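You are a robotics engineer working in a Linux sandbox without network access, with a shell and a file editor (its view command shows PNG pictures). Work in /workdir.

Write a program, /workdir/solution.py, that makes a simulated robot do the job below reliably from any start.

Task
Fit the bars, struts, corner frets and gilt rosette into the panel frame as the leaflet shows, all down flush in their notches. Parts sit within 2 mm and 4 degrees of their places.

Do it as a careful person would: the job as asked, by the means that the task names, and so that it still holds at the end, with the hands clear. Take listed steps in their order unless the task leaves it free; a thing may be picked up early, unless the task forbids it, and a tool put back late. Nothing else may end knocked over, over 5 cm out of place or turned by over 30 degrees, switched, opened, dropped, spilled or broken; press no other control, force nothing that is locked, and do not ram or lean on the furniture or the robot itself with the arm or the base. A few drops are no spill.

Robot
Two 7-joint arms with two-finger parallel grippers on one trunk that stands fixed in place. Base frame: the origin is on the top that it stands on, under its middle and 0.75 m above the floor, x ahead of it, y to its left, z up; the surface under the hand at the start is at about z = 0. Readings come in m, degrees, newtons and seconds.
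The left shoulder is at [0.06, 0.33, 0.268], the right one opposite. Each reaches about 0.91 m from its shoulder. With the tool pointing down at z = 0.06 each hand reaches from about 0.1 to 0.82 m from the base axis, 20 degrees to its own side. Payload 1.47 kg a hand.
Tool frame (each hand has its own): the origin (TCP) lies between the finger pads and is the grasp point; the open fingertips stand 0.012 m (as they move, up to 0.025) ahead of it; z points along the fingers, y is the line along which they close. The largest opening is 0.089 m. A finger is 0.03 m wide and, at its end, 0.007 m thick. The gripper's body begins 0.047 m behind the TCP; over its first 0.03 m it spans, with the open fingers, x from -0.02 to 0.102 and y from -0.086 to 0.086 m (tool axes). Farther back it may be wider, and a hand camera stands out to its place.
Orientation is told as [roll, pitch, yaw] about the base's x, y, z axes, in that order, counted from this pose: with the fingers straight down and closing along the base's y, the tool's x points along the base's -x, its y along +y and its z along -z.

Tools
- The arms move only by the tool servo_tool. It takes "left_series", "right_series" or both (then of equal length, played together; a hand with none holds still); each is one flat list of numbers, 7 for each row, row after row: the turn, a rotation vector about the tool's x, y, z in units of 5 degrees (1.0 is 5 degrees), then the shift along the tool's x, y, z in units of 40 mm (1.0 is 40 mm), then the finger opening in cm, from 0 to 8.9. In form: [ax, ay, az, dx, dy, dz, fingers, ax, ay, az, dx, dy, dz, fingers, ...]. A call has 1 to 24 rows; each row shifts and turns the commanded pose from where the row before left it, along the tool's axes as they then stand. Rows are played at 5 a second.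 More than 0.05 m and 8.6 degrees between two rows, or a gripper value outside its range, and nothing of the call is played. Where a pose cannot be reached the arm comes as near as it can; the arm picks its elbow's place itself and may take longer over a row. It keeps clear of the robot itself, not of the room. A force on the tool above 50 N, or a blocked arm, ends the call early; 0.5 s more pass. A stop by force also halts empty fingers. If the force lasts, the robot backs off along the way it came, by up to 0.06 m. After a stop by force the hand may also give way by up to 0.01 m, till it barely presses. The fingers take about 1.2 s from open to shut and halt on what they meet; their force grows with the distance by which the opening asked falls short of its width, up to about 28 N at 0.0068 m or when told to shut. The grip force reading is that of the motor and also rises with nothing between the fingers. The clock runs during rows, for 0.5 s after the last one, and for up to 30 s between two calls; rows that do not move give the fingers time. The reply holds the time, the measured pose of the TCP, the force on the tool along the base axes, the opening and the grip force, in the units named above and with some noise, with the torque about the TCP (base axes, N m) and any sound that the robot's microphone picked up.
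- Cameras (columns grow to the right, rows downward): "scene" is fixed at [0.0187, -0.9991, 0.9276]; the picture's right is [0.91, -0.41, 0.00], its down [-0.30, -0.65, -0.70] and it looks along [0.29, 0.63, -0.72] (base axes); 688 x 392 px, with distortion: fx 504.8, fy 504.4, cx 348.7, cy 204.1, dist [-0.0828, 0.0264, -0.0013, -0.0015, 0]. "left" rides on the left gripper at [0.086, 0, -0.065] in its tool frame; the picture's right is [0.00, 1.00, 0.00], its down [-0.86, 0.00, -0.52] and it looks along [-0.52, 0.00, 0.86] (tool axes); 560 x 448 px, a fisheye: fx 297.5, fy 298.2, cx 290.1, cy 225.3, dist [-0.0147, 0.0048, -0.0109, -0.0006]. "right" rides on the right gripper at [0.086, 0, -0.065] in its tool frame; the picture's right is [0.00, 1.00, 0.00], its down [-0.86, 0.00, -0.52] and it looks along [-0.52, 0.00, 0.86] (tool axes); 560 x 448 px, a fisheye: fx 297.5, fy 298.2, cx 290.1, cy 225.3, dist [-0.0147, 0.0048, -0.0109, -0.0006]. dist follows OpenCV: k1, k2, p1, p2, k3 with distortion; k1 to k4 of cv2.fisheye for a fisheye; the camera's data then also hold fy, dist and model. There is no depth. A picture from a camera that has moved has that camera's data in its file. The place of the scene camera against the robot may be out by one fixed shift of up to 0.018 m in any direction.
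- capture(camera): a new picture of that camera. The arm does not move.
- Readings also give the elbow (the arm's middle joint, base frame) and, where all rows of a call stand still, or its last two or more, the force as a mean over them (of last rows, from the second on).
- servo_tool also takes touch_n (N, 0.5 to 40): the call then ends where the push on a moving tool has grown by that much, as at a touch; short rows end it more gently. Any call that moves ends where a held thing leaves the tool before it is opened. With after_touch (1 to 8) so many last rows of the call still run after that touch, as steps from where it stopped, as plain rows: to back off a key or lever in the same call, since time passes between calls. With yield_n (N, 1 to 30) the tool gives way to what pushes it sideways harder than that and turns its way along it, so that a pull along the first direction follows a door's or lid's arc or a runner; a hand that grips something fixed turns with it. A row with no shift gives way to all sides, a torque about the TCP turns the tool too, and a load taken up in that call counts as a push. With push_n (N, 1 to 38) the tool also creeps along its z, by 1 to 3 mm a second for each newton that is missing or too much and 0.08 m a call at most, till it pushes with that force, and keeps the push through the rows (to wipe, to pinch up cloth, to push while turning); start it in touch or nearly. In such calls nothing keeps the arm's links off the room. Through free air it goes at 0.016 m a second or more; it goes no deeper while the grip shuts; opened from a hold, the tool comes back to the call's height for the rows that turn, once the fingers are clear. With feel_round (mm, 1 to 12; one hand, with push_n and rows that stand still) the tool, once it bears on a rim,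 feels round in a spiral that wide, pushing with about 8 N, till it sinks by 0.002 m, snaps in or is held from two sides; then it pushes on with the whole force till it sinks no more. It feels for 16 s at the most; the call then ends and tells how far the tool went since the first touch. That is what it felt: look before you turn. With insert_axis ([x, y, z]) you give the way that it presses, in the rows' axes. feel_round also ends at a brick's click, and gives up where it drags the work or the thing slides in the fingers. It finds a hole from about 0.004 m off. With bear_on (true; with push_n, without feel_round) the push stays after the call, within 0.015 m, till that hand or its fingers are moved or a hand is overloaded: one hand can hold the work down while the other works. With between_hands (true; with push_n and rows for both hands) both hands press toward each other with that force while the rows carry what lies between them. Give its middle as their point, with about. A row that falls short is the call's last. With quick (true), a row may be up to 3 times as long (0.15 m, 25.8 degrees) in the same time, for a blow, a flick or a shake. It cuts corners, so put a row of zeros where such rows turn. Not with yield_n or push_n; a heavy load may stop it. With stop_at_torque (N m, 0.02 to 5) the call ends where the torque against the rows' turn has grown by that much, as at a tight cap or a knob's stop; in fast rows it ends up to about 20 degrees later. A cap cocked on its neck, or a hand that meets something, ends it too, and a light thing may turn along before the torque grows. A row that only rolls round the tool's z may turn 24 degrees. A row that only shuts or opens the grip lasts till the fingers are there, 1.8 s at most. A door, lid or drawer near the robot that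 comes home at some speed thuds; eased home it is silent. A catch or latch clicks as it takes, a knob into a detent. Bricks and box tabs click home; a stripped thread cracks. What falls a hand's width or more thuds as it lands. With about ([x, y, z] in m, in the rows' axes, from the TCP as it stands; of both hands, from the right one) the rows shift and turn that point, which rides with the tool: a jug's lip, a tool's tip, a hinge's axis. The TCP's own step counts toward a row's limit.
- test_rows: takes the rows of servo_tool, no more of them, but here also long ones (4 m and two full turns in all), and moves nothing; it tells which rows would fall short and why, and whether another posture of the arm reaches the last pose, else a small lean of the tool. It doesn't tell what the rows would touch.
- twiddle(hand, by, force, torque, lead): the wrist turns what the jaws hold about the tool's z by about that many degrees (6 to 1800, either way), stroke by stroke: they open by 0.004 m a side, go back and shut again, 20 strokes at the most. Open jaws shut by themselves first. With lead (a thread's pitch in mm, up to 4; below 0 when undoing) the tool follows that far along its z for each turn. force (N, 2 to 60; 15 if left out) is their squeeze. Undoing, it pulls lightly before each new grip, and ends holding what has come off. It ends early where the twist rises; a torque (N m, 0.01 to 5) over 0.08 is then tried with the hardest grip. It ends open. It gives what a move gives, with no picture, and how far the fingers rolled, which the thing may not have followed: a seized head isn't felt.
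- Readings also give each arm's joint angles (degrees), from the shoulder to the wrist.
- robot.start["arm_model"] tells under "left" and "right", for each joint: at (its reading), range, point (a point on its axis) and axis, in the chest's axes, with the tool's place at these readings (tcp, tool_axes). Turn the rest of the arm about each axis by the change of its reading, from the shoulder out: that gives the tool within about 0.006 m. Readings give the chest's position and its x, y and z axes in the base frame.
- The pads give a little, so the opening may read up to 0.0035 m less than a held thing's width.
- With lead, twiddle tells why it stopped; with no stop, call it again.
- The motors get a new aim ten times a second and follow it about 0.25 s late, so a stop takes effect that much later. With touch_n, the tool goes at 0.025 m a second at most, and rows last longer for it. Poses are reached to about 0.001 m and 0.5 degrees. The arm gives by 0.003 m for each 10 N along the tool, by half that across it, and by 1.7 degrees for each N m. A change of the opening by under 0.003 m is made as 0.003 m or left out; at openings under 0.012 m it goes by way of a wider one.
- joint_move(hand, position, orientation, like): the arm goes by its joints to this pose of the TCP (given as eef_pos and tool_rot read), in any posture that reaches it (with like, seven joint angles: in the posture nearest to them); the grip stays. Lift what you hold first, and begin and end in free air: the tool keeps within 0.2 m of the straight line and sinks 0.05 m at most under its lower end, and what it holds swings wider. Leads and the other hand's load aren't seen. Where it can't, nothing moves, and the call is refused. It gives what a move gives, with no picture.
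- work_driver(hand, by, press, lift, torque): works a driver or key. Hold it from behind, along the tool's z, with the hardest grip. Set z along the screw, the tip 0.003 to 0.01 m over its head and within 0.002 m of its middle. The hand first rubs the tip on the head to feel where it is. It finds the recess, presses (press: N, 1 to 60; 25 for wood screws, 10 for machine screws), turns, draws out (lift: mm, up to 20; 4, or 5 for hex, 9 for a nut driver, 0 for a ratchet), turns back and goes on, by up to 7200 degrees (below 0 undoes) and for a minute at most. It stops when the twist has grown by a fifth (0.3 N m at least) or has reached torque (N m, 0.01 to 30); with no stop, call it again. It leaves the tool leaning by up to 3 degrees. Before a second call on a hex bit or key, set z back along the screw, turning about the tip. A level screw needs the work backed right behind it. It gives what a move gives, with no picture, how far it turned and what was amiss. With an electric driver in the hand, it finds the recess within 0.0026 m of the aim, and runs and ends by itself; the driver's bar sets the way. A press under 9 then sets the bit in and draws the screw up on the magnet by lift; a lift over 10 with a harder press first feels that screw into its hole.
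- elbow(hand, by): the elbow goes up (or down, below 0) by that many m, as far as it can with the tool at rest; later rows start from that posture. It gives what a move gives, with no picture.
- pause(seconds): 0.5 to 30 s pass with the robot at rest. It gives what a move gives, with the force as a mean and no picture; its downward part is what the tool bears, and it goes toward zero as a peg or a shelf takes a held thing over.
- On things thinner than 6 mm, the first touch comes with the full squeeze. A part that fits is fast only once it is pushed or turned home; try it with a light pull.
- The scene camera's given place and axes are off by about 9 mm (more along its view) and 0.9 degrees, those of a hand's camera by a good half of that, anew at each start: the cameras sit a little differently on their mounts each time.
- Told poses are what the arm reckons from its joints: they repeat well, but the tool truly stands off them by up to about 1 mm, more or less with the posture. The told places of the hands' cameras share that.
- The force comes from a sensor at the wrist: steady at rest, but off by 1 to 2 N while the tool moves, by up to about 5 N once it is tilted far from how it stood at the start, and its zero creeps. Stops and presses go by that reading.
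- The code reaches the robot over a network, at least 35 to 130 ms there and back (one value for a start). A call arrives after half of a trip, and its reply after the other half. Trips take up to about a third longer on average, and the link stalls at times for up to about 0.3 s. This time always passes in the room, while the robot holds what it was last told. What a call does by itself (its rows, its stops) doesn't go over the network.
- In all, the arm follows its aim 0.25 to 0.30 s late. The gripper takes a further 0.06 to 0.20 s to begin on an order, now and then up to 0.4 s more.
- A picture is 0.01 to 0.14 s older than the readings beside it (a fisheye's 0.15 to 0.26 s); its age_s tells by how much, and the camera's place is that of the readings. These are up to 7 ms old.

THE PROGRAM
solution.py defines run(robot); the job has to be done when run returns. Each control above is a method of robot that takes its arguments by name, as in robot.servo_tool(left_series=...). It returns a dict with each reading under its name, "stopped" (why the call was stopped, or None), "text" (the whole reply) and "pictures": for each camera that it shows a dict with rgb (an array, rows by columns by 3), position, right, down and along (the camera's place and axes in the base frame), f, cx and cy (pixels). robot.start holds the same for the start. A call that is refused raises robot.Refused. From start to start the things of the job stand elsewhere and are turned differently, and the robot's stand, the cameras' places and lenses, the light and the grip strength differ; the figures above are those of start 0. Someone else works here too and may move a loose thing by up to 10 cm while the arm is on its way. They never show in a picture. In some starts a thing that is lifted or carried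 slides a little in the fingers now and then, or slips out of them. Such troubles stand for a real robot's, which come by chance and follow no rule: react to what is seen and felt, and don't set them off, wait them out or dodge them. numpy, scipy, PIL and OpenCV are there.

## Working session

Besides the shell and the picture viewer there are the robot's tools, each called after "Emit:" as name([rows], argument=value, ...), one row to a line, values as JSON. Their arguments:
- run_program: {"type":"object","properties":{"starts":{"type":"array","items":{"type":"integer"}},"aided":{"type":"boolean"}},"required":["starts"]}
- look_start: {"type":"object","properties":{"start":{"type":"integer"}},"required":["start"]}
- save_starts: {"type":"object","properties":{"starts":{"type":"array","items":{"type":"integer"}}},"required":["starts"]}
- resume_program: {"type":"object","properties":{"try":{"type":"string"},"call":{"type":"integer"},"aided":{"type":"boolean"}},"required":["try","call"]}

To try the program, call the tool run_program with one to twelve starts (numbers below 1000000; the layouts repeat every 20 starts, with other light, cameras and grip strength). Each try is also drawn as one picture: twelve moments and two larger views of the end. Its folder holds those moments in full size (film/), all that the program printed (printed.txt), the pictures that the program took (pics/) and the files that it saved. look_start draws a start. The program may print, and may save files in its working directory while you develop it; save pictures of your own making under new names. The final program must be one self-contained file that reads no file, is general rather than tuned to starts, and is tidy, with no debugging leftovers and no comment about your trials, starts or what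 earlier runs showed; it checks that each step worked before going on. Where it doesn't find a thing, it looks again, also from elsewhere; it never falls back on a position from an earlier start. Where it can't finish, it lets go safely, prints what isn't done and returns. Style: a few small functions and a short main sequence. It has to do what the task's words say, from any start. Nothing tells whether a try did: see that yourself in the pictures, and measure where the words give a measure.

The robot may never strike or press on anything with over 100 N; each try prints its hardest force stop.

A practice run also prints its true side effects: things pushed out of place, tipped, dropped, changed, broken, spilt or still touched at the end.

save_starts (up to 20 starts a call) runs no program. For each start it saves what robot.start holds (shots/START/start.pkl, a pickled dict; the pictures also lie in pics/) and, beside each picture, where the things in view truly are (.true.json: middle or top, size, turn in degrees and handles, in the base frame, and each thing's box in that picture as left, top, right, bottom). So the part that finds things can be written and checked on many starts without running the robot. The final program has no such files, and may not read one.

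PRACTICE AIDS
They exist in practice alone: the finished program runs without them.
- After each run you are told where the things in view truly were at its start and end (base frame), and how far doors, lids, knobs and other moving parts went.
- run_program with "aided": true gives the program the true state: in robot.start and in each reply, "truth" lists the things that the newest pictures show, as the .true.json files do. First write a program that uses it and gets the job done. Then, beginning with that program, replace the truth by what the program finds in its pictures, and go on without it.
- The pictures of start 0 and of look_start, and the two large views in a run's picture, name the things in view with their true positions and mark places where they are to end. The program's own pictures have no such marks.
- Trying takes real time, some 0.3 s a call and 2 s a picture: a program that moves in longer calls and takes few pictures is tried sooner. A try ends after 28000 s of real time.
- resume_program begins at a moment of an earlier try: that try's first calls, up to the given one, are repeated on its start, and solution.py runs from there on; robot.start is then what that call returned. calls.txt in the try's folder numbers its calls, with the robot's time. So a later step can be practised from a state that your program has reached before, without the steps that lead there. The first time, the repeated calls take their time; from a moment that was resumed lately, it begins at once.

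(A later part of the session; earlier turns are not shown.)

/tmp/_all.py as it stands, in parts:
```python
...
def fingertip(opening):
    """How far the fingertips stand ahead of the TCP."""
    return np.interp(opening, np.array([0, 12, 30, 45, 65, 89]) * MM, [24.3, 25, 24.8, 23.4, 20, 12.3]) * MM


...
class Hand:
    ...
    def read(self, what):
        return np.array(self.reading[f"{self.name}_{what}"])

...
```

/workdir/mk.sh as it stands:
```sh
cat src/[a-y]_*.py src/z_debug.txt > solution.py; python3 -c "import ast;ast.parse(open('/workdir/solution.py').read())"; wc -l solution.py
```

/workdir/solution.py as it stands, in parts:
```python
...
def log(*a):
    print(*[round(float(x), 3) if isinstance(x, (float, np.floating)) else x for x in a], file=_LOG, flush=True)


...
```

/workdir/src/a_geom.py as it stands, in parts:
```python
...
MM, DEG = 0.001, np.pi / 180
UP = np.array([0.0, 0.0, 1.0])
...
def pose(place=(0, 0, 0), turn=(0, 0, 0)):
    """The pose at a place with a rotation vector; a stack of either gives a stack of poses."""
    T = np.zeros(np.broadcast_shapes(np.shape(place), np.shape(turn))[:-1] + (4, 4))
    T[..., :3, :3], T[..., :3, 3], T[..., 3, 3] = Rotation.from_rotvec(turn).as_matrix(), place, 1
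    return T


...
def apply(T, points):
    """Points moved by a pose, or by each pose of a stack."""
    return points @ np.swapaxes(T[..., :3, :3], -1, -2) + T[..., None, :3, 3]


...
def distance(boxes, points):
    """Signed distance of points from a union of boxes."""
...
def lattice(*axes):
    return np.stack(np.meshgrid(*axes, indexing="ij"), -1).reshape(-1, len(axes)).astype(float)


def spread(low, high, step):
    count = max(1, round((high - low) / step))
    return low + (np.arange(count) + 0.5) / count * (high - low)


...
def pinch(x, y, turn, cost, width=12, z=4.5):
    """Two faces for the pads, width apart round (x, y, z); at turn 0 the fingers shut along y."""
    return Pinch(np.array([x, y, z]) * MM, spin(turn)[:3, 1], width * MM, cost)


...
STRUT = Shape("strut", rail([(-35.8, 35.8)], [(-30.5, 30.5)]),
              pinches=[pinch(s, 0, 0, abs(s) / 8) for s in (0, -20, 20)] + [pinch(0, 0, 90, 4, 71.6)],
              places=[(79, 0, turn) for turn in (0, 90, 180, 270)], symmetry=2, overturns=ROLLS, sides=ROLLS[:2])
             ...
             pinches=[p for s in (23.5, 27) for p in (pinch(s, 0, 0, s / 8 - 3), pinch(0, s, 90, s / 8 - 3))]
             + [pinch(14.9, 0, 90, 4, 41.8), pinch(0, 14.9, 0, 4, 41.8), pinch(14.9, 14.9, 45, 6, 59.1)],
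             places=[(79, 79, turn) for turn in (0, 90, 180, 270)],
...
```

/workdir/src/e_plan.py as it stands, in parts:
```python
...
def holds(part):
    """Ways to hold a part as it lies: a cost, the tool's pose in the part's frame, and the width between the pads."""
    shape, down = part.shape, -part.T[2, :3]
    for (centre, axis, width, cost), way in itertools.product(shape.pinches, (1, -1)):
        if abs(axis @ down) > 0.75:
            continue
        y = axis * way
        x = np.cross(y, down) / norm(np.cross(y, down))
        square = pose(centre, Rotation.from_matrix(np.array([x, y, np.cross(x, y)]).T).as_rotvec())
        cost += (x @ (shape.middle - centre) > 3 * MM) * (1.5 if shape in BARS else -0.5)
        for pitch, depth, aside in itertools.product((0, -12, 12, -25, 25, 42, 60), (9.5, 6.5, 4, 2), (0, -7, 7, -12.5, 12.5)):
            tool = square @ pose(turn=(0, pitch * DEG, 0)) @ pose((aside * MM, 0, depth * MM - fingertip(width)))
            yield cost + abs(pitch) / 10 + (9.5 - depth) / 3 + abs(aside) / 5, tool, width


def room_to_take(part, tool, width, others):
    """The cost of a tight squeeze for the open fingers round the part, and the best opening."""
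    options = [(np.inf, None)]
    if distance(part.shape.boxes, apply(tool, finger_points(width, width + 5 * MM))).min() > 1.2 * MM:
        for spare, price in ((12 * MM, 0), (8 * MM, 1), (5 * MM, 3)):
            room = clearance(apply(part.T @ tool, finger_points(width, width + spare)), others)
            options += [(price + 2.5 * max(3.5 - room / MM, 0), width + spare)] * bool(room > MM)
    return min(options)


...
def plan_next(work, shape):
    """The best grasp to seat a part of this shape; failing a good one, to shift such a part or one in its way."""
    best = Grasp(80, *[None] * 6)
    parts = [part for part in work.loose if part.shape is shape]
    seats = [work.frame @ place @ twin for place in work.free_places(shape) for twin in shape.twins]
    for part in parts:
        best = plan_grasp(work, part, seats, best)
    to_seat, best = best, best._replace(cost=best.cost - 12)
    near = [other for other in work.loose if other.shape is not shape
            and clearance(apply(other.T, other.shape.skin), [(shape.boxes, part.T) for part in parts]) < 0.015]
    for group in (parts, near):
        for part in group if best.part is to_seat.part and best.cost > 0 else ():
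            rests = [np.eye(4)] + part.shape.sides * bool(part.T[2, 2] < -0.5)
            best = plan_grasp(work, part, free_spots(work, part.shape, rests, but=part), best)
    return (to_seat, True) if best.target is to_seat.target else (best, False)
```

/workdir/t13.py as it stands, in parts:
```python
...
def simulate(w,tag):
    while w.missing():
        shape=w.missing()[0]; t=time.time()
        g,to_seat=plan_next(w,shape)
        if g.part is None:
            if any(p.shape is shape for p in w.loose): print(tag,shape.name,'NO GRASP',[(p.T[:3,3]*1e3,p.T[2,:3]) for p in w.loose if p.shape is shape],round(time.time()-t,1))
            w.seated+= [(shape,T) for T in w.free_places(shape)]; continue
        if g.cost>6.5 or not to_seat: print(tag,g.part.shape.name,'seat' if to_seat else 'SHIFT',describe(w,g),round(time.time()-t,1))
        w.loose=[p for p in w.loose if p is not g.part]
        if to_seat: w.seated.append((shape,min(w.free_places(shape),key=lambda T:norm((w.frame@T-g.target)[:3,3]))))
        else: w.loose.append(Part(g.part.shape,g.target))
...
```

```bash
cd /workdir; python - <<'EOF'
p='src/e_plan.py'; s=open(p).read()
a=s.index("        for pitch, depth, aside in"); b=s.index("def room_to_take")
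s=s[:a]+'''        pitch, depth, aside = lattice((0, -12, 12, -25, 25, 42, 60), (9.5, 6.5, 4, 2), (0, -7, 7, -12.5, 12.5)).T
        tips = square @ pose(turn=np.outer(pitch * DEG, (0, 1, 0))) @ pose(np.c_[aside, 0 * aside, depth] * MM)
        pads = [lattice(spread(-0.014, 0.014, 2 * MM), [side * (width / 2 - 4 * MM)], spread(-0.015, -MM, MM)) for side in (1, -1)]
        contact = np.min([(distance(shape.boxes, apply(tips, pad)) < 0).mean(1) for pad in pads], 0)
        costs = cost + np.abs(pitch) / 10 + np.abs(aside) / 10 + 1.5 / (contact + 1e-3) - 1.5
        yield from ((c, T @ pose(-UP * fingertip(width)), width) for c, T in zip(costs[contact > 0.11], tips[contact > 0.11]))


'''+s[b:]
s=s.replace("best.cost - 12","best.cost - 10")
open(p,'w').write(s)
p='src/a_geom.py'; s=open(p).read()
s=s.replace("pinch(0, 0, 90, 4, 71.6)","pinch(0, 0, 90, 2, 71.6)").replace("pinch(14.9, 0, 90, 4, 41.8), pinch(0, 14.9, 0, 4, 41.8), pinch(14.9, 14.9, 45, 6, 59.1)","pinch(14.9, 0, 90, 2, 41.8), pinch(0, 14.9, 0, 2, 41.8), pinch(14.9, 14.9, 45, 2, 59.1)")
open(p,'w').write(s)
EOF
sed -i 's/g.cost>6.5/g.cost>float(__import__("os").environ.get("C",7))/' t13.py; rm v/loose*; (C=3 python t13.py 19,0,3 > v/a.txt 2>&1 &  python t13.py 7,8,12,14,18 > v/b.txt 2>&1; wait); cat v/a.txt v/b.txt | cut -c1-200
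```

```text
19 left 5 11.3
   BAD strut [ 524.95 -139.33   20.97] [99. 99. 99.] 0.0 None
19 strut SHIFT 12.9 w 72 tips [ 0.   13.58  0.74] z [-0.    0.21 -0.98] open 84 lift 0 lean 12 tilt 0 at [ 136.89 -112.82   -4.73] 2.7
19 right 9 14.1
19 strut seat 25.0 w 72 tips [ -0.  -12.5   2.5] z [ 0.  0. -1.] open 84 lift 7 lean 0 tilt 0 at [ 133.57 -111.6    -4.51] 5.0
19 corner fret seat 4.4 w 12 tips [24.33  0.    0.59] z [ 0.21  0.   -0.98] open 24 lift 7 lean 12 tilt 0 at [ -16.98 -175.41   -4.63] 5.6
19 corner fret seat 4.6 w 12 tips [ 0.   24.33  0.59] z [ 0.    0.21 -0.98] open 24 lift 7 lean 12 tilt 0 at [  11.26 -278.7    -4.56] 3.1
19 corner fret seat 10.9 w 12 tips [-0.   16.31  5.65] z [-0.   -0.42 -0.91] open 24 lift 6 lean 25 tilt 0 at [-168.54 -333.58   -4.52] 3.5
19 corner fret SHIFT 48.8 w 59 tips [21.21 21.21  7.9 ] z [ 0.63  0.63 -0.44] open 71 lift 0 lean 0 tilt 64 at [  84.24 -399.21    1.37] 2.5
19 corner fret seat 4.7 w 12 tips [24.33  0.    0.59] z [ 0.21  0.   -0.98] open 24 lift 7 lean 12 tilt 0 at [  -9.08 -211.24   -4.  ] 1.5
0 left 4 10.1
0 right 9 6.1
0 strut seat 3.0 w 12 tips [-0.  0. -5.] z [-0.  0. -1.] open 24 lift 0 lean 0 tilt 0 at [  57.37 -357.14   -4.59] 0.2
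0 corner fret seat 4.4 w 12 tips [-0.   24.33  0.59] z [-0.    0.21 -0.98] open 24 lift 7 lean 12 tilt 0 at [  22.44 -283.89   -4.6 ] 4.5
0 corner fret seat 4.9 w 12 tips [23.5 -0.   2.5] z [ 0. -0. -1.] open 24 lift 7 lean 0 tilt 0 at [  -9.94 -373.     -4.7 ] 2.3
0 corner fret seat 10.5 w 12 tips [-0.   16.31  5.65] z [ 0.   -0.42 -0.91] open 24 lift 6 lean 25 tilt 0 at [-135.5  -212.92   -4.62] 2.8
0 corner fret seat 27.0 w 12 tips [30.5  0.   6.5] z [ 0.53  0.   -0.85] open 24 lift 1 lean 27 tilt 41 at [ 167.19 -275.35   -2.9 ] 1.0
0 rosette seat 6.6 w 37 tips [ 0.42  0.   13.04] z [ 0.21  0.   -0.98] open 49 lift 0 lean 12 tilt 0 at [-137.12 -360.9    -4.76] 0.9
3 left 4 9.5
3 right 9 9.6
3 corner fret seat 4.4 w 12 tips [24.33  0.    0.59] z [ 0.21  0.   -0.98] open 24 lift 7 lean 12 tilt 0 at [ -60.36 -179.3    -4.21] 4.1
3 corner fret seat 4.7 w 12 tips [-0.   24.33  0.59] z [-0.    0.21 -0.98] open 24 lift 7 lean 12 tilt 0 at [  21.88 -337.12   -4.24] 3.2
3 corner fret seat 11.7 w 12 tips [-0.   15.49  5.43] z [-0.   -0.59 -0.81] open 24 lift 5 lean 12 tilt 24 at [  23.59 -412.07  -17.08] 2.3
3 corner fret seat 22.2 w 12 tips [15.78  0.    6.81] z [-0.72  0.   -0.69] open 24 lift 7 lean 25 tilt 21 at [ 190.77 -351.52  -15.88] 1.3
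3 rosette seat 4.2 w 37 tips [-5.8  5.8 10.1] z [-0.15  0.15 -0.98] open 49 lift 0 lean 12 tilt 0 at [-107.07 -296.45   -4.25] 1.1
7 left 4 8.7
7 notched bar seat 11.8 w 12 tips [62.  0. -5.] z [-0.  0. -1.] open 17 lift 0 lean 0 tilt 0 at [ 37.39 314.77  -4.1 ] 1.8
7 right 9 7.5
7 corner fret SHIFT 9.5 w 59 tips [13.12 13.12 -1.5 ] z [-0.27 -0.27 -0.92] open 71 lift 0 lean 0 tilt 23 at [ -77.22 -413.08  -13.47] 2.7
8 left 4 5.9
8 right 9 8.9
8 corner fret seat 8.2 w 12 tips [-0.   24.33  0.59] z [-0.    0.21 -0.98] open 24 lift 7 lean 12 tilt 0 at [ -83.33 -270.21   -4.65] 1.1
8 rosette seat 8.1 w 37 tips [-6.7   6.7  13.81] z [-0.41  0.41 -0.81] open 49 lift 0 lean 26 tilt 12 at [ -92.57 -410.24   -8.  ] 1.0
12 left 5 11.5
   BAD corner fret [ 161.63 -110.05   19.78] [99. 99. 99.] 40.6 None
12 right 9 6.5
12 corner fret SHIFT 4.2 w 12 tips [-0.   22.15 -1.86] z [-0.   -0.21 -0.98] open 24 lift 0 lean 12 tilt 0 at [ -95.84 -381.38   -4.69] 1.6
14 left 5 6.5
   BAD strut [ 498.55 -206.68   20.91] [99. 99. 99.] 0.0 None
14 right 9 8.0
14 corner fret seat 7.6 w 12 tips [ 0.   27.85  2.69] z [ 0.    0.42 -0.91] open 24 lift 5 lean 25 tilt 0 at [  75.97 -405.08  -16.38] 1.8
14 corner fret seat 10.2 w 12 tips [16.38 -0.    6.01] z [-0.47 -0.   -0.88] open 24 lift 6 lean 0 tilt 28 at [ -12.48 -411.19  -14.56] 1.6
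18 left 4 11.5
18 bridging bar seat 16.2 w 12 tips [-15.   0.  -5.] z [ 0.  0. -1.] open 24 lift 0 lean 0 tilt 0 at [-30.69 412.84 -16.19] 0.7
18 right 9 5.4
18 corner fret seat 8.4 w 12 tips [23.5  0.   2.5] z [ 0.  0. -1.] open 24 lift 7 lean 0 tilt 0 at [-105.97 -265.02   -4.72] 1.6
```

```bash
cd /workdir; sh mk.sh
```

```text
1038 solution.py
```

Emit:
run_program(starts=[25,24])

```text
start 25: the program ran to its end; ended at 1413 s after 803 calls; force stops 0; side effects: none; picture: runs/009_start25/film.png
truly, at the start (base frame, m): notched bar middle [0.398, 0.209, 0.021], turned 0.0 degrees; notched bar middle [0.398, 0.309, 0.021], turned 1.0 degrees; bridging bar middle [0.388, 0.259, 0.021], turned -1.0 degrees; bridging bar middle [0.408, 0.359, 0.021], turned 0.0 degrees; short strut middle [0.493, -0.156, 0.021], turned 2.0 degrees; short strut middle [0.465, -0.282, 0.021], turned -7.0 degrees; short strut middle [0.493, -0.256, 0.021], turned 2.0 degrees; short strut middle [0.46, -0.342, 0.021], turned -103.0 degrees; corner fret middle [0.312, -0.149, 0.021], turned 57.0 degrees; corner fret middle [0.388, -0.246, 0.021], turned 180.0 degrees; corner fret middle [0.37, -0.344, 0.021], turned -160.0 degrees; corner fret middle [0.238, -0.223, 0.021], turned -127.0 degrees; gilt rosette middle [0.256, -0.332, 0.028], turned 165.0 degrees; panel frame middle [0.388, 0.024, 0.023], turned -90.0 degrees; green work board middle [0.388, 0.024, 0.006], turned -90.0 degrees; lattice panel leaflet middle [0.672, -0.005, 0.133], turned -90.0 degrees
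truly, at the end (base frame, m): notched bar middle [0.346, 0.024, 0.025], turned -90.0 degrees; notched bar middle [0.43, 0.024, 0.025], turned -90.0 degrees; bridging bar middle [0.388, -0.018, 0.025], turned 0.0 degrees; bridging bar middle [0.388, 0.066, 0.025], turned 0.0 degrees; short strut middle [0.467, 0.024, 0.025], turned 0.0 degrees; short strut middle [0.309, 0.024, 0.025], turned 0.0 degrees; short strut middle [0.388, 0.103, 0.025], turned 90.0 degrees; short strut middle [0.388, -0.055, 0.025], turned -90.0 degrees; corner fret middle [0.295, 0.119, 0.032], turned 90.0 degrees; corner fret middle [0.388, -0.246, 0.021], turned 180.0 degrees; corner fret middle [0.294, -0.07, 0.025], turned -180.0 degrees; corner fret middle [0.238, -0.223, 0.021], turned -127.0 degrees; gilt rosette middle [0.256, -0.332, 0.028], turned 165.0 degrees; paper cup middle [0.29, -0.52, 0.075], turned -105.0 degrees; sip flap middle [0.388, -0.538, 0.018], turned to 0.0 degrees (shut 0.0, open 184.0); cup lid middle [0.415, -0.545, 0.009], turned -105.0 degrees
truly, parts that move: sip flap turns from 0 (shut) to 184 (open) degrees: 0 at the start, 0 to 0 on the way, 0 at the end
Looking again: the fingers met something.
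Looking again: the fingers met something.
Looking again: the fingers met something.
Looking again: the strut does not sit flush.
Looking again: the strut does not sit flush.
Looking again: the strut does not sit flush.
Looking again: the strut does not sit flush.
Looking again: the corner fret does not sit flush.
Looking again: the right hand fell short of its goal.
Looking again: the right hand fell short of its goal.
Looking again: the right hand fell short of its goal.
Looking again: the right hand fell short of its goal.
Looking again: the right hand fell short of its goal.
Looking again: the right hand fell short of its goal.
Looking again: the right hand fell short of its goal.
Looking again: the right hand fell short of its goal.
Looking again: the right hand fell short of its goal.
Looking again: the right hand fell short of its goal.
Looking again: the right hand fell short of its goal.
Looking again: the right hand fell short of its goal.
Looking again: the right hand fell short of its goal.
Looking again: the right hand fell short of its goal.
Looking again: the right hand fell short of its goal.
Looking again: the right hand fell short of its goal.
Looking again: the right hand fell short of its goal.
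Looking again: the right hand fell short of its goal.
Not fitted: ['corner fret', 'corner fret', 'corner fret', 'rosette']

start 24: the program ran to its end; ended at 1401 s after 764 calls; force stops 0; side effects: none; picture: runs/009_start24/film.png
truly, at the start (base frame, m): notched bar middle [0.398, 0.159, 0.021], turned 0.0 degrees; notched bar middle [0.398, 0.259, 0.021], turned 1.0 degrees; bridging bar middle [0.388, 0.209, 0.021], turned -1.0 degrees; bridging bar middle [0.408, 0.309, 0.021], turned 0.0 degrees; short strut middle [0.493, -0.206, 0.021], turned 2.0 degrees; short strut middle [0.486, -0.263, 0.021], turned 171.0 degrees; short strut middle [0.533, -0.39, 0.021], turned 144.0 degrees; short strut middle [0.499, -0.323, 0.021], turned -38.0 degrees; corner fret middle [0.22, -0.267, 0.021], turned 179.0 degrees; corner fret middle [0.388, -0.296, 0.021], turned 180.0 degrees; corner fret middle [0.388, -0.371, 0.021], turned 0.0 degrees; corner fret middle [0.376, -0.216, 0.021], turned -41.0 degrees; gilt rosette middle [0.267, -0.397, 0.028], turned 137.0 degrees; panel frame middle [0.388, -0.026, 0.023], turned -90.0 degrees; lattice panel leaflet middle [0.672, -0.016, 0.133], turned -93.0 degrees; green work board middle [0.388, -0.026, 0.006], turned -90.0 degrees
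truly, at the end (base frame, m): notched bar middle [0.429, -0.026, 0.025], turned -90.0 degrees; notched bar middle [0.345, -0.026, 0.025], turned -90.0 degrees; bridging bar middle [0.388, 0.016, 0.025], turned 0.0 degrees; bridging bar middle [0.388, -0.068, 0.025], turned 0.0 degrees; short strut middle [0.466, -0.025, 0.025], turned 0.0 degrees; short strut middle [0.388, -0.105, 0.025], turned -90.0 degrees; short strut middle [0.388, 0.053, 0.025], turned 90.0 degrees; short strut middle [0.309, -0.026, 0.025], turned 0.0 degrees; corner fret middle [0.221, -0.267, 0.021], turned 179.0 degrees; corner fret middle [0.294, -0.12, 0.032], turned 179.0 degrees; corner fret middle [0.388, -0.371, 0.021], turned 0.0 degrees; corner fret middle [0.376, -0.216, 0.021], turned -41.0 degrees; gilt rosette middle [0.267, -0.397, 0.028], turned 137.0 degrees; paper cup middle [0.29, -0.57, 0.075], turned -105.0 degrees; sip flap middle [0.388, -0.588, 0.018], turned to 0.0 degrees (shut 0.0, open 184.0); cup lid middle [0.415, -0.595, 0.009], turned -105.0 degrees
truly, parts that move: sip flap turns from 0 (shut) to 184 (open) degrees: 0 at the start, 0 to 0 on the way, 0 at the end
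Looking again: the strut does not sit flush.
Looking again: the strut does not sit flush.
Looking again: the strut does not sit flush.
Looking again: the strut has slid in the fingers.
Looking again: the right hand fell short of its goal.
Looking again: the corner fret does not sit flush.
Looking again: the right hand fell short of its goal.
Looking again: the right hand fell short of its goal.
Looking again: the right hand fell short of its goal.
Looking again: the right hand fell short of its goal.
Looking again: the right hand fell short of its goal.
Looking again: the right hand fell short of its goal.
Looking again: the right hand fell short of its goal.
Looking again: the right hand fell short of its goal.
Looking again: the right hand fell short of its goal.
Looking again: the right hand fell short of its goal.
Looking again: the right hand fell short of its goal.
Looking again: the right hand fell short of its goal.
Looking again: the right hand fell short of its goal.
Looking again: the right hand fell short of its goal.
Looking again: the right hand fell short of its goal.
Looking again: the right hand fell short of its goal.
Looking again: the right hand fell short of its goal.
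Looking again: the right hand fell short of its goal.
Looking again: the right hand fell short of its goal.
Looking again: the right hand fell short of its goal.
Looking again: the right hand fell short of its goal.
Looking again: the right hand fell short of its goal.
Looking again: the right hand fell short of its goal.
Not fitted: ['corner fret', 'corner fret', 'corner fret', 'corner fret', 'rosette']
```

```bash
cd /workdir; grep -v '^   play\|shot\|found\|^flush\|^held\|^calib' runs/009_start25/log.txt | cut -c1-200 | head -100
```

```text
===== notched bar seat cost 0.483 width 0.012 open 0.024 lift 0.0 tips [-21.   0.  -5.] [ 0.  0. -1.] at [397.28 208.99  20.84] [-0.  0.  1.]
pick notched bar moved [ 0.39 -0.13 -0.01] [ 0.   -0.   -0.07] 0.697 230 [(0.67, 36), (0.7, 194)]
down [0. 0. 0.] lift 0.0 at [-0.28  0.04 -0.45]
placed height -0.462 [-0.6  -0.13 -0.04] [-0.    0.   -0.15] 0.734
===== notched bar seat cost 0.89 width 0.012 open 0.024 lift 0.0 tips [-21.   0.  -2.] [ 0.  0. -1.] at [397.   308.94  20.63] [-0. -0.  1.]
pick notched bar moved [ 0.28 -0.28  0.03] [-0.    0.    0.09] 0.703 232 [(0.62, 38), (0.72, 194)]
down [0. 0. 0.] lift 0.0 at [-0.14  0.2   0.5 ]
placed height -0.119 [-0.56 -0.63 -0.04] [-0.   0.  -0.1] 0.745
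===== bridging bar seat cost 0.827 width 0.012 open 0.024 lift 0.0 tips [15.  0. -5.] [ 0.  0. -1.] at [406.94 358.92  20.78] [-0.  0.  1.]
pick bridging bar moved [ 0.01 -0.2   0.01] [ 0.   -0.   -0.09] 0.724 209 [(0.59, 16), (0.73, 193)]
down [0. 0. 0.] lift 0.0 at [ 0.07 -0.04 -0.05]
placed height 0.164 [ 0.25  0.34 -0.01] [0.   0.   0.05] 0.681
===== bridging bar seat cost 1.291 width 0.012 open 0.024 lift 0.0 tips [15. -0. -2.] [ 0. -0. -1.] at [387.5  258.95  20.48] [-0. -0.  1.]
pick bridging bar moved [ 0.11 -0.4  -0.01] [ 0.    0.   -0.11] 0.711 209 [(0.69, 16), (0.71, 193)]
down [0. 0. 0.] lift 0.0 at [ 0.55  0.02 -0.61]
placed height 0.103 [ 0.11  0.21 -0.  ] [0.   0.   0.09] 0.703
===== strut seat cost 0.274 width 0.012 open 0.024 lift 0.0 tips [-0.  0. -5.] [-0.  0. -1.] at [ 460.3  -341.47   21.01] [0. 0. 1.]
pick strut moved [ 0.02 -1.01  0.01] [-0.    0.   -0.32] 0.859 79 [(0.89, 12), (0.85, 67)]
down [0. 0. 0.] lift 0.0 at [-0.05 -0.05 -0.29]
placed height -0.094 [-0.12  0.04 -0.01] [-0.   -0.    0.38] 0.821
===== strut seat cost 0.869 width 0.012 open 0.024 lift 0.0 tips [-0. -0. -5.] [-0. -0. -1.] at [ 492.98 -155.68   20.81] [0. 0. 1.]
pick strut moved [-0.44 -0.56  0.01] [ 0.    0.   -0.01] 0.759 79 [(0.81, 12), (0.75, 67)]
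down [0. 0. 0.] lift 0.0 at [ 0.25 -0.    7.25]
placed height 0.274 [ 0.25 -0.24 -0.  ] [-0.   0.   0.3] 0.747
===== strut seat cost 2.257 width 0.012 open 0.02 lift 0.0 tips [ 0.  0. -2.] [ 0.  0. -1.] at [ 492.57 -255.54   21.14] [-0. -0.  1.]
pick strut moved [ 0.34 -0.88  0.  ] [-0.    0.   -0.03] 0.824 79 [(0.78, 12), (0.83, 67)]
SETBACK the fingers met something
===== strut seat cost 2.46 width 0.012 open 0.02 lift 0.0 tips [-0.  0. -2.] [-0.  0. -1.] at [ 492.89 -255.62   21.03] [ 0. -0.  1.]
pick strut moved [ 0.73 -0.88 -0.  ] [ 0.    0.   -0.29] 0.837 79 [(0.79, 12), (0.85, 67)]
SETBACK the fingers met something
===== strut seat cost 2.514 width 0.012 open 0.02 lift 0.0 tips [ 0. -0. -2.] [ 0. -0. -1.] at [ 492.94 -255.85   21.19] [-0.  0.  1.]
pick strut moved [-0.04 -0.84  0.01] [ 0.   0.  -0.1] 0.826 78 [(0.72, 12), (0.85, 66)]
SETBACK the fingers met something
===== strut seat cost 3.706 width 0.012 open 0.024 lift 0.0 tips [ 7.  0. -2.] [ 0.  0. -1.] at [ 492.74 -255.8    21.25] [-0.  0.  1.]
pick strut moved [ 0.19 -1.88  0.02] [ 0.    0.   -0.26] 0.84 79 [(0.79, 12), (0.85, 67)]
down [0. 0. 0.] lift 0.0 at [-0.18  0.05 15.06]
down [0.7 0.3 0. ] lift 0.0 at [1.35 0.08 7.56]
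placed height 5.789 [0.8  0.02 0.01] [-0.   -0.   -0.22] 0.793
SETBACK the strut does not sit flush
===== strut seat cost 2.027 width 0.012 open 0.024 lift 0.0 tips [-2.3  -0.   -1.58] [-0.35 -0.   -0.94] at [388.03 104.05  30.87] [0.15 0.   0.99]
pick strut moved [ 0.36  0.52 -0.54] [-1.19 -1.59 -0.34] 0.827 100 [(0.95, 8), (0.82, 92)]
down [0. 0. 0.] lift 0.0 at [0.09 0.06 8.  ]
down [0.7 0.3 0. ] lift 0.0 at [ 1.17 -0.23  7.84]
placed height 5.308 [ 2.08 -0.4   0.  ] [ 0.   -0.   -0.28] 0.754
SETBACK the strut does not sit flush
===== strut seat cost 0.965 width 0.012 open 0.024 lift 0.0 tips [-0.  0. -2.] [-0.  0. -1.] at [ 464.32 -282.35   21.4 ] [0. 0. 1.]
pick strut moved [-0.13 -0.39  0.01] [ 0.    0.   -0.24] 0.795 78 [(0.76, 12), (0.8, 66)]
down [0. 0. 0.] lift 0.0 at [0.04 0.34 6.93]
placed height 3.848 [-1.11 -0.03 -0.01] [0.   0.   0.05] 0.758
SETBACK the strut does not sit flush
===== strut seat cost 1.157 width 0.012 open 0.024 lift 0.0 tips [ 1.04  0.   -1.92] [ 0.16  0.   -0.99] at [387.86 106.45  30.39] [-0.16  0.    0.99]
pick strut moved [ 0.58 -1.61  0.86] [-3.   -1.    0.07] 0.865 97 [(0.96, 8), (0.86, 89)]
down [0. 0. 0.] lift 0.0 at [-0.7   0.37  7.96]
placed height 5.546 [-1.06  0.36  0.01] [-0.   -0.    0.11] 0.794
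SETBACK the strut does not sit flush
===== strut seat cost 0.677 width 0.012 open 0.024 lift 0.0 tips [-1.48  0.   -4.88] [-0.16  0.   -0.99] at [388.5  104.61  30.49] [0.16 0.   0.99]
pick strut moved [-0.26 -0.06 -0.06] [-1.56  1.35  0.13] 0.87 74 [(0.96, 8), (0.86, 66)]
down [0. 0. 0.] lift 0.0 at [-0.21 -0.02 -0.15]
placed height -1.287 [ 0.43 -0.11 -0.01] [-0.  -0.  -0.2] 0.847
===== strut seat cost 1.312 width 0.012 open 0.024 lift 0.0 tips [ 7.  0. -2.] [ 0.  0. -1.] at [309.2   24.04  25.35] [-0.  0.  1.]
pick strut moved [0.14 0.25 0.01] [-0.   -0.   -0.33] 0.797 63 [(0.64, 8), (0.82, 55)]
down [0. 0. 0.] lift 0.0 at [ 0.6   0.28 -0.33]
placed height -1.135 [-0.6  0.  -0. ] [-0.   -0.    0.08] 0.807
===== corner fret seat cost 4.708 width 0.012 open 0.024 lift 0.007 tips [ 0.   24.33  0.59] [ 0.    0.21 -0.98] at [ 379.27 -325.29   21.26] [0. 0. 1.]
pick corner fret moved [-0.13  0.02  0.01] [-0.   -0.    0.03] 0.791 94 [(0.78, 46), (0.8, 48)]
down [0. 0. 0.] lift 7.0 at [-0.01  0.5   6.81]
placed height -1.372 [ 0.03  0.15 -0.01] [0.   0.   0.36] 0.843
===== corner fret seat cost 5.125 width 0.012 open 0.024 lift 0.007 tips [24.33 -0.    0.59] [ 0.21 -0.   -0.98] at [ 316.78 -170.35   21.37] [0. 0. 1.]
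pick corner fret moved [ 0.06 -0.39  0.01] [-0.    0.    0.18] 0.812 87 [(0.82, 38), (0.81, 49)]
down [0. 0. 0.] lift 7.0 at [ 0.64 -0.22  7.36]
placed height 7.032 [ 0.87 -0.2   0.01] [-0.   0.   0.3] 0.359
SETBACK the corner fret does not sit flush
SETBACK the right hand fell short of its goal
SETBACK the right hand fell short of its goal
SETBACK the right hand fell short of its goal
SETBACK the right hand fell short of its goal
SETBACK the right hand fell short of its goal
SETBACK the right hand fell short of its goal
SETBACK the right hand fell short of its goal
SETBACK the right hand fell short of its goal
SETBACK the right hand fell short of its goal
SETBACK the right hand fell short of its goal
SETBACK the right hand fell short of its goal
SETBACK the right hand fell short of its goal
SETBACK the right hand fell short of its goal
SETBACK the right hand fell short of its goal
SETBACK the right hand fell short of its goal
SETBACK the right hand fell short of its goal
SETBACK the right hand fell short of its goal
SETBACK the right hand fell short of its goal
```

```bash
cd /workdir; ls -l --time-style=full-iso runs/009_start25 | sed -n '2,8p'; ls -l --time-style=full-iso runs/009_start24 | sed -n '2,8p'; ls runs/009_start25/pics | wc -l; du -sh runs; df -h . | tail -1; grep -n -B12 -m1 'SETBACK the fingers met' runs/009_start25/log.txt | cut -c1-260; grep -n -B6 -A6 -m1 'SETBACK the right hand' runs/009_start25/log.txt | cut -c1-260
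```

```text
-rw-r--r-- 1 agent agent   17678 1970-01-01 00:00:00.000000000 +0000 calls.txt
drwxr-xr-x 2 agent agent    4096 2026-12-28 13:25:17.934120717 +0000 film
-rw-r--r-- 1 agent agent 1448928 1970-01-01 00:00:00.000000000 +0000 film.png
-rw-r--r-- 1 agent agent   97001 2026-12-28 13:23:42.566116695 +0000 log.txt
drwxr-xr-x 2 agent agent   20480 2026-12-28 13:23:18.047559810 +0000 pics
-rw-r--r-- 1 agent agent    1398 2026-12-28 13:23:42.566116695 +0000 printed.txt
-rw-r--r-- 1 agent agent  753803 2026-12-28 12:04:17.081836459 +0000 s001_frame.pkl
-rw-r--r-- 1 agent agent   16805 1970-01-01 00:00:00.000000000 +0000 calls.txt
drwxr-xr-x 2 agent agent    4096 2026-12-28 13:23:24.270115923 +0000 film
-rw-r--r-- 1 agent agent 1515684 1970-01-01 00:00:00.000000000 +0000 film.png
-rw-r--r-- 1 agent agent   88520 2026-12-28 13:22:22.094113301 +0000 log.txt
drwxr-xr-x 2 agent agent   20480 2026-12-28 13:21:58.528186423 +0000 pics
-rw-r--r-- 1 agent agent    1616 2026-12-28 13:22:22.094113301 +0000 printed.txt
-rw-r--r-- 1 agent agent  753803 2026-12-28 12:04:18.815336459 +0000 s001_frame.pkl
560
1.2G	runs
/dev/vda        252G  2.7G   79G   4% /
228-   play 1 {} [466.6  23.9  82.8] err [-0.2   0.12  0.62] [0.16 0.08 0.  ] F [-0.5 -0.1  0.3] [ 0.03 -0.07  0.  ] 0.0 272.2  
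229-   play 8 {'touch_n': 8} [467.   23.4  58.3] err [ 0.15 -0.32  5.27] [0.1 0.1 0. ] F [-0.8 -0.1  1. ] [ 0.   -0.05  0.01] 0.0 274.6 stopped in row 8 (right hand): the force on the tool changed by as much as was asked; the  
230-   play 4 {} [466.9  23.4 104.2] err [-0.1  0.  -0.1] [ 0.1  0.  -0.1] F [-0.1 -0.2  0.2] [ 0.04 -0.02  0.  ] 0.0 276.0  
231-placed height 0.274 [ 0.25 -0.24 -0.  ] [-0.   0.   0.3] 0.747
232-   shot 48 placed
233-===== strut seat cost 2.257 width 0.012 open 0.02 lift 0.0 tips [ 0.  0. -2.] [ 0.  0. -1.] at [ 492.57 -255.54   21.14] [-0. -0.  1.]
234-   play 2 {} [466.9  23.6 104. ] err [-0.05  0.2  -0.3 ] [0.05 0.   0.05] F [ 0.  -0.2  0.3] [0.04 0.   0.  ] 0.0 277.9  
235-   play 9 {} [ 492.3 -255.9  108.5] err [-0.27 -0.36 -0.64] [-0.    0.1  -0.14] F [ 0.  -0.3  0.2] [0.06 0.   0.01] 0.0201 280.3  
236-pick strut moved [ 0.34 -0.88  0.  ] [-0.    0.   -0.03] 0.824 79 [(0.78, 12), (0.83, 67)]
237-   shot 49 pick
238-   play 2 {} [ 493.3 -256.1   73.9] err [ 0.39  0.32 -0.25] [-0.1   0.1  -0.11] F [-0.2 -0.4  0.4] [ 0.07 -0.03  0.  ] 0.0201 281.5  
239-   play 8 {'touch_n': 5} [ 493.8 -256.    47.3] err [0.89 0.42 3.15] [-0.1   0.1  -0.11] F [-0.4  0.2  1.1] [-0.03 -0.06  0.01] 0.0201 283.9 stopped in row 8 (right hand): the force on the tool changed by as much as was asked; the  
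240:SETBACK the fingers met something
779-   shot 171 frame
780-   shot 172 frame
781-   shot 173 frame
782-   shot 174 frame
783-   shot 175 frame
784-   play 22 {} [396.8 139.8 267. ] err [ -3.2 -10.2 -13. ] [1.95 4.03 8.35] F [ 0.2 -0.3  0.2] [ 0.1   0.04 -0.04] 0.0887 926.2  
785:SETBACK the right hand fell short of its goal
786-   play 5 {} [400.   -1.5 280.8] err [ 0.  -1.5  0.8] [ 0.2   0.27 -0.14] F [0.  0.1 0.3] [ 0.07  0.02 -0.02] 0.0887 928.0  
787-   play 24 {} [391.6  -9.  202.4] err [ 0.81 -0.59 -0.24] [-0.32 -0.06 -0.07] F [-0.3 -0.1 -0.1] [0.03 0.   0.02] 0.0887 933.6  
788-   play 6 {} [389.1  -9.8 186.4] err [ 0.23  0.21 -0.04] [-0.27 -0.04  0.1 ] F [-0.4 -0.1  0.1] [0.01 0.   0.  ] 0.0887 935.4  
789-   play 15 {} [352.   22.4 146.3] err [ 0.64 -0.28 -0.19] [ 0.23  0.07 -0.15] F [-0.1  0.1  0.3] [0.   0.01 0.01] 0.0887 939.2  
790-   play 14 {} [386.4  56.8 126. ] err [ 0.05  0.28 -0.42] [-0.07  0.17 -0.09] F [-0.2 -0.1  0. ] [0.04 0.   0.01] 0.0887 942.9  
791-   play 8 {} [359.2  45.5  96.6] err [-0.14 -0.04  0.24] [ 0.24  0.08 -0.03] F [-0.4 -0.1  0.4] [ 0.04 -0.03  0.01] 0.0887 945.4  
```

```bash
cd /workdir; grep -v '^   play\|shot\|found\|^flush\|^held\|^calib\|fell short' runs/009_start24/log.txt | cut -c1-170 | grep -v '^pick' | head -70;  grep -n -B8 -A3 -m2 'SETBACK the right hand' runs/009_start24/log.txt | cut -c1-220
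```

```text
===== notched bar seat cost 0.387 width 0.012 open 0.024 lift 0.0 tips [21. -0. -5.] [-0. -0. -1.] at [396.79 259.73  20.95] [0. 0. 1.]
down [0. 0. 0.] lift 0.0 at [-0.02  0.06 -0.44]
placed height -0.153 [ 0.3   0.61 -0.05] [ 0.    0.   -0.26] 0.756
===== notched bar seat cost 0.502 width 0.012 open 0.024 lift 0.0 tips [21. -0. -5.] [ 0. -0. -1.] at [396.92 159.77  21.14] [-0. -0.  1.]
down [0. 0. 0.] lift 0.0 at [-0.08  0.05  2.87]
placed height -0.603 [ 0.84  0.28 -0.03] [-0.   -0.   -0.33] 0.678
===== bridging bar seat cost 0.528 width 0.012 open 0.024 lift 0.0 tips [-15.   0.  -5.] [ 0.  0. -1.] at [386.81 209.66  20.9 ] [-0.  0.  1.]
down [0. 0. 0.] lift 0.0 at [-0.18  0.04 -0.28]
placed height -0.064 [-0.23 -0.11 -0.03] [-0.   -0.   -0.18] 0.771
===== bridging bar seat cost 0.65 width 0.012 open 0.024 lift 0.0 tips [15. -0. -5.] [-0. -0. -1.] at [407.22 309.68  20.9 ] [0. 0. 1.]
down [0. 0. 0.] lift 0.0 at [ 0.53 -0.53 -0.75]
placed height -0.654 [ 0.98 -0.28  0.01] [ 0.    0.   -0.11] 0.679
===== strut seat cost 0.72 width 0.012 open 0.024 lift 0.0 tips [-0.  0. -5.] [-0.  0. -1.] at [ 497.69 -322.63   21.37] [0. 0. 1.]
down [0. 0. 0.] lift 0.0 at [0.65 0.45 6.81]
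placed height -0.485 [-0.32 -0.3  -0.  ] [ 0.    0.   -0.09] 0.854
===== strut seat cost 0.763 width 0.012 open 0.024 lift 0.0 tips [-0.  0. -5.] [-0.  0. -1.] at [ 491.96 -205.93   21.46] [ 0. -0.  1.]
down [0. 0. 0.] lift 0.0 at [-0.37  0.12 15.23]
down [0.7 0.3 0. ] lift 0.0 at [ 0.96 -0.17  6.14]
placed height -1.363 [-0.14 -0.13 -0.  ] [-0.   -0.   -0.05] 0.82
===== strut seat cost 1.112 width 0.012 open 0.024 lift 0.0 tips [ 0.  0. -5.] [ 0.  0. -1.] at [ 484.65 -262.84   21.38] [-0. -0.  1.]
down [0. 0. 0.] lift 0.0 at [-0.24  0.1   7.25]
placed height 5.773 [-0.02  0.22  0.01] [ 0.    0.   -0.27] 0.807
SETBACK the strut does not sit flush
===== strut seat cost 0.348 width 0.012 open 0.024 lift 0.0 tips [-1.53 -0.   -4.88] [-0.16 -0.   -0.99] at [386.74  53.43  30.89] [ 0.16 -0.    0.99]
down [0. 0. 0.] lift 0.0 at [ 0.25 -0.07  7.81]
placed height 5.845 [-0.02 -0.29  0.01] [-0.  -0.  -0.6] 0.795
SETBACK the strut does not sit flush
===== strut seat cost 1.092 width 0.012 open 0.024 lift 0.0 tips [-1.34  0.   -4.9 ] [-0.14  0.   -0.99] at [386.1   57.53  30.49] [ 0.14 -0.    0.99]
down [0. 0. 0.] lift 0.0 at [ 0.1  -0.08  4.23]
placed height 5.758 [2.44 0.21 0.02] [0.  0.  0.3] 0.766
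SETBACK the strut does not sit flush
===== strut seat cost 1.338 width 0.012 open 0.024 lift 0.0 tips [0.  0.  0.5] [ 0.  0. -1.] at [ 385.55 -106.39   25.12] [-0.  0.  1.]
SETBACK the strut has slid in the fingers
set down [-0.31  0.03 -1.26]
===== strut seat cost 0.749 width 0.012 open 0.024 lift 0.0 tips [ 0.  0. -5.] [ 0.  0. -1.] at [ 467.13 -248.87   21.19] [-0.  0.  1.]
down [0. 0. 0.] lift 0.0 at [0.07 0.22 6.73]
placed height -1.163 [-0.86  0.05 -0.02] [-0.  -0.   0.1] 0.803
===== strut seat cost 6.113 width 0.012 open 0.024 lift 0.0 tips [12.5 -0.  -5. ] [ 0. -0. -1.] at [ 532.12 -389.73   21.13] [-0. -0.  1.]
down [0. 0. 0.] lift 0.0 at [-0.06 -0.49  6.95]
placed height -1.036 [ 0.09 -0.29 -0.  ] [-0.   -0.   -0.02] 0.707
===== corner fret seat cost 5.007 width 0.012 open 0.024 lift 0.007 tips [ 0.  23.5  2.5] [ 0. -0. -1.] at [ 401.8  -280.92   21.26] [0. 0. 1.]
down [0. 0. 0.] lift 7.0 at [-0.46 -0.62  7.77]
placed height 6.917 [0.36 0.81 0.01] [ 0.01 -0.    5.16] 0.474
SETBACK the corner fret does not sit flush
471-calibrate right [-3.61 -5.37 11.08] [381.11 -32.23  26.96] [0.05 0.08 2.24] [0.41, 0.33, 0.31, 0.39, 0.3, 0.24]
472-   shot 100 frame
473-   shot 101 frame
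474-   shot 102 frame
475-   shot 103 frame
476-   shot 104 frame
477-   shot 105 frame
478-   play 22 {} [397.4 137.9 269.4] err [ -2.6 -12.1 -10.6] [1.55 3.33 6.96] F [0.4 0.3 0. ] [-0.06  0.06 -0.03] 0.0888 594.7  
479:SETBACK the right hand fell short of its goal
480-   play 5 {} [399.9  -0.6 279.5] err [-0.1 -0.6 -0.5] [ 0.2 -0.   0. ] F [0.5 0.6 0.1] [-0.08  0.06 -0.03] 0.0884 596.6  
481-   play 24 {} [388.9 -50.9 202.3] err [-0.33 -0.12 -0.03] [-0.05  0.35 -0.25] F [-0.2 -0.7  1. ] [ 0.07 -0.06 -0.02] 0.0884 602.2  
482-   play 6 {} [386.4 -61.4 186.1] err [-0.6  -0.1  -0.11] [ 0.15  0.21 -0.14] F [-0.6 -0.9  0.8] [ 0.07 -0.12 -0.05] 0.0884 604.0  
--
609-calibrate right [-1.9  -4.15 11.31] [381.5  -31.67  25.56] [0.03 0.13 2.16] [0.37, 0.37, 0.38, 0.42, 0.34, 0.21]
610-   shot 130 frame
611-   shot 131 frame
612-   shot 132 frame
613-   shot 133 frame
614-   shot 134 frame
615-   shot 135 frame
616-   play 22 {} [397.9 136.4 268. ] err [ -2.1 -13.6 -12. ] [1.59 3.89 7.49] F [0.2 0.3 0. ] [-0.05  0.01  0.  ] 0.0888 769.2  
617:SETBACK the right hand fell short of its goal
618-   play 5 {} [399.8   0.  280.3] err [-0.2  0.   0.3] [0.2  0.18 0.11] F [0.  0.2 0.3] [-0.01 -0.01  0.  ] 0.0888 771.1  
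619-   play 24 {} [389.5 -50.4 201.7] err [-0.16  0.3  -0.38] [0.03 0.02 0.08] F [-0.8 -0.9  0.6] [ 0.09 -0.14 -0.05] 0.0888 776.7  
620-   play 6 {} [387.7 -60.8 185.9] err [0.18 0.47 0.09] [-0.14 -0.32  0.05] F [-1.3 -0.8  0.9] [ 0.06 -0.2  -0.09] 0.0888 778.6  
```

```bash
cd /workdir; python - <<'EOF'
import os,glob
calls={int(l.split()[0]):float(l.split()[1]) for l in open('runs/009_start25/calls.txt')}
fs=sorted(glob.glob('runs/009_start25/s*.pkl')); t0=os.path.getmtime(fs[0])
import re
clock={}; c=0
for l in open('runs/009_start25/log.txt'):
    m=re.search(r'\] [\d.]+ ([\d.]+) ',l[l.find(' F '):]) if l.startswith('   play') else None
    if m: c=float(m.group(1))
    if l.startswith('   shot'): clock[int(l.split()[1])]=c
for f in fs[:66]:
    n=int(f.split('/')[-1][1:4]); print(f.split('/')[-1][:-4],round(os.path.getmtime(f)-t0),clock[n],end=' | ')
EOF
echo; grep '^calib\|^flush' runs/009_start25/log.txt | cut -c1-150 | sed -n '1,6p;38,80p'
```

```text
s001_frame 0 39.5 | s002_frame 0 39.5 | s003_frame 0 39.5 | s004_frame 0 39.5 | s005_frame 0 39.5 | s006_frame 0 39.5 | s007_survey 51 54.9 | s008_survey 51 54.9 | s009_survey 51 54.9 | s010_survey 51 54.9 | s011_survey 51 54.9 | s012_survey 51 54.9 | s013_pick 81 66.0 | s014_held 121 75.1 | s015_held 127 76.3 | s016_placed 183 89.2 | s017_pick 194 92.8 | s018_held 236 101.9 | s019_held 242 103.1 | s020_placed 289 115.8 | s021_pick 300 119.8 | s022_held 329 128.7 | s023_held 335 129.9 | s024_placed 373 142.6 | s025_pick 381 145.9 | s026_held 407 154.9 | s027_held 412 156.1 | s028_placed 455 169.4 | s029_frame 531 198.2 | s030_frame 531 198.2 | s031_frame 531 198.2 | s032_frame 531 198.2 | s033_frame 531 198.2 | s034_frame 531 198.2 | s035_survey 582 214.2 | s036_survey 582 214.2 | s037_survey 582 214.2 | s038_survey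 582 214.2 | s039_survey 582 214.2 | s040_survey 582 214.2 | s041_pick 613 226.8 | s042_held 643 235.5 | s043_held 650 236.9 | s044_placed 700 249.8 | s045_pick 713 254.0 | s046_held 744 262.2 | s047_held 750 263.6 | s048_placed 787 276.0 | s049_pick 801 280.3 | s050_frame 905 310.6 | s051_frame 905 310.6 | s052_frame 905 310.6 | s053_frame 905 310.6 | s054_frame 905 310.6 | s055_frame 905 310.6 | s056_survey 974 327.0 | s057_survey 974 327.0 | s058_survey 974 327.0 | s059_survey 974 327.0 | s060_survey 974 327.0 | s061_survey 974 327.0 | s062_pick 1009 336.4 | s063_frame 1117 366.6 | s064_frame 1117 366.6 | s065_frame 1117 366.6 | s066_frame 1117 366.6 | 
calibrate left [-0.62 -2.2  -4.05] [387.49  24.04  25.35] [ 0.   -0.    0.22] [0.63, 0.65, 0.69, 0.68, 0.68, 0.67]
calibrate right [  2.16  -7.18 -14.43] [387.98  23.69  25.03] [ 0.05 -0.03  0.21] [0.71, 0.72, 0.76, 0.71, 0.77, 0.77]
flush notched bar [-0.08  0.15 -0.33] [ 0.68  0.03 -0.02] stray 0.493 0.753 0.743
flush notched bar [ 0.18 -0.02 -0.65] [ 0.21 -0.01  0.07] stray 0.73 0.695 0.683
flush bridging bar [-0.35  0.07 -0.12] [ 1.19 -0.03  0.12] stray 0.604 0.766 0.736
flush bridging bar [ 0.17 -0.25 -0.18] [-0.06  0.01  0.05] stray 0.432 0.748 0.692
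flush bridging bar [-0.06  0.21 -0.21] [ 1.14 -0.06  0.11] stray 0.612 0.749 0.731
flush bridging bar [ 0.31 -0.14 -0.25] [0.57 0.14 0.04] stray 0.665 0.706 0.666
flush strut [-0.36 -0.3   0.25] [ 0.55 -0.67  0.51] stray 0.833 0.751 0.635
flush strut [-0.88 -0.1   0.15] [ 0.09 -0.34 -0.05] stray 1.006 0.683 0.644
calibrate right [  2.17  -6.85 -15.93] [387.99  24.05  26.31] [-0.02  0.07  0.13] [0.7, 0.68, 0.69, 0.72, 0.73, 0.73]
flush notched bar [-0.27 -0.09 -0.45] [0.53 0.09 0.02] stray 0.729 0.718 0.656
flush notched bar [ 0.27  0.02 -0.77] [ 0.33  0.   -0.03] stray 0.858 0.613 0.615
flush bridging bar [-0.11  0.18 -0.21] [ 1.47 -0.09  0.04] stray 0.587 0.736 0.725
flush bridging bar [ 0.19  0.03 -0.18] [0.61 0.14 0.09] stray 0.587 0.7 0.686
flush strut [-0.08 -0.18 -0.07] [ 0.66 -1.02  0.33] stray 0.875 0.739 0.683
flush strut [-0.79 -0.19  0.27] [-0.23 -0.57  0.03] stray 1.08 0.69 0.64
calibrate right [  1.92  -7.02 -15.72] [388.49  23.89  26.21] [0.   0.11 0.03] [0.69, 0.68, 0.69, 0.7, 0.74, 0.73]
flush notched bar [-0.1  -0.03 -0.61] [ 0.73 -0.1  -0.03] stray 0.882 0.723 0.652
flush notched bar [ 0.42 -0.02 -0.75] [-0.02  0.38 -0.  ] stray 1.582 0.643 0.638
flush bridging bar [-0.14  0.17 -0.06] [ 1.24 -0.18  0.06] stray 0.589 0.748 0.729
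flush bridging bar [ 0.12 -0.07 -0.08] [0.45 0.18 0.12] stray 0.508 0.7 0.68
flush strut [-0.35 -0.2  -0.76] [0.63 0.42 0.24] stray 1.108 0.739 0.694
flush strut [-0.76 -0.1   0.48] [-0.11 -0.38  0.01] stray 1.081 0.676 0.633
calibrate right [ 2.05 -5.99 -4.8 ] [382.76  20.9   26.02] [-0.04  0.13  1.9 ] [0.42, 0.36, 0.32, 0.31, 0.26, 0.12]
calibrate right [ 1.18 -6.03 -4.35] [382.62  19.88  26.33] [-0.04  0.13  2.07] [0.41, 0.32, 0.28, 0.32, 0.25, 0.16]
calibrate right [-0.4  -3.75 -7.66] [384.08  23.86  26.36] [-0.03  0.13  0.92] [0.4, 0.4, 0.46, 0.35, 0.32, 0.31]
calibrate right [ 0.99 -6.68 -4.51] [382.42  19.9   26.15] [-0.04  0.13  1.81] [0.41, 0.32, 0.3, 0.31, 0.29, 0.15]
calibrate right [-0.94 -4.67 -8.3 ] [384.71  23.82  26.  ] [-0.03  0.13  1.03] [0.39, 0.38, 0.45, 0.31, 0.31, 0.27]
calibrate right [-1.   -2.41 -5.37] [384.7   23.39  25.84] [-0.03  0.13 -0.01] [0.41, 0.36, 0.37, 0.36, 0.32, 0.36]
calibrate right [ 2.84 -4.22 -8.97] [385.53  24.26  25.81] [-0.03  0.13  0.36] [0.39, 0.37, 0.45, 0.38, 0.35, 0.37]
calibrate right [ 0.26 -7.69 -6.68] [383.41  19.89  25.62] [-0.03  0.13  1.28] [0.38, 0.37, 0.35, 0.39, 0.32, 0.11]
calibrate right [-0.58  0.8  -3.81] [385.11  25.33  25.58] [-0.03  0.13  0.77] [0.35, 0.35, 0.26, 0.37, 0.27, 0.32]
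calibrate right [ 1.83 -6.64 -4.72] [382.9   20.15  26.33] [-0.04  0.13  2.04] [0.41, 0.33, 0.31, 0.31, 0.28, 0.15]
calibrate right [ 0.13 -2.38 -7.  ] [384.7   23.21  25.93] [-0.03  0.13  0.44] [0.4, 0.38, 0.44, 0.34, 0.34, 0.34]
calibrate right [-0.69 -1.35 -4.98] [384.99  23.28  25.66] [-0.03  0.13  0.59] [0.4, 0.36, 0.36, 0.37, 0.31, 0.35]
calibrate right [-1.69 -5.08 -0.96] [379.76  23.46  26.45] [-0.04  0.13  1.86] [0.36, 0.18, 0.22, 0.27, 0.21, 0.17]
calibrate right [-0.14 -2.62 -7.03] [384.8   23.78  25.64] [-0.03  0.13  0.46] [0.39, 0.38, 0.44, 0.3, 0.34, 0.36]
calibrate right [ 0.94 -5.28 -5.84] [384.36  19.37  25.69] [-0.03  0.13  0.29] [0.39, 0.37, 0.29, 0.37, 0.29, 0.11]
calibrate right [-0.26 -3.56 -8.25] [386.18  23.59  25.53] [-0.03  0.13  0.6 ] [0.39, 0.39, 0.46, 0.36, 0.34, 0.4]
calibrate right [ 3.55  3.02 -2.05] [385.    26.6   25.39] [-0.04  0.13  0.9 ] [0.4, 0.27, 0.36, 0.34, 0.25, 0.29]
calibrate right [-0.09 -3.23 -8.08] [385.69  23.54  25.58] [-0.03  0.13  0.42] [0.39, 0.37, 0.44, 0.34, 0.34, 0.41]
```

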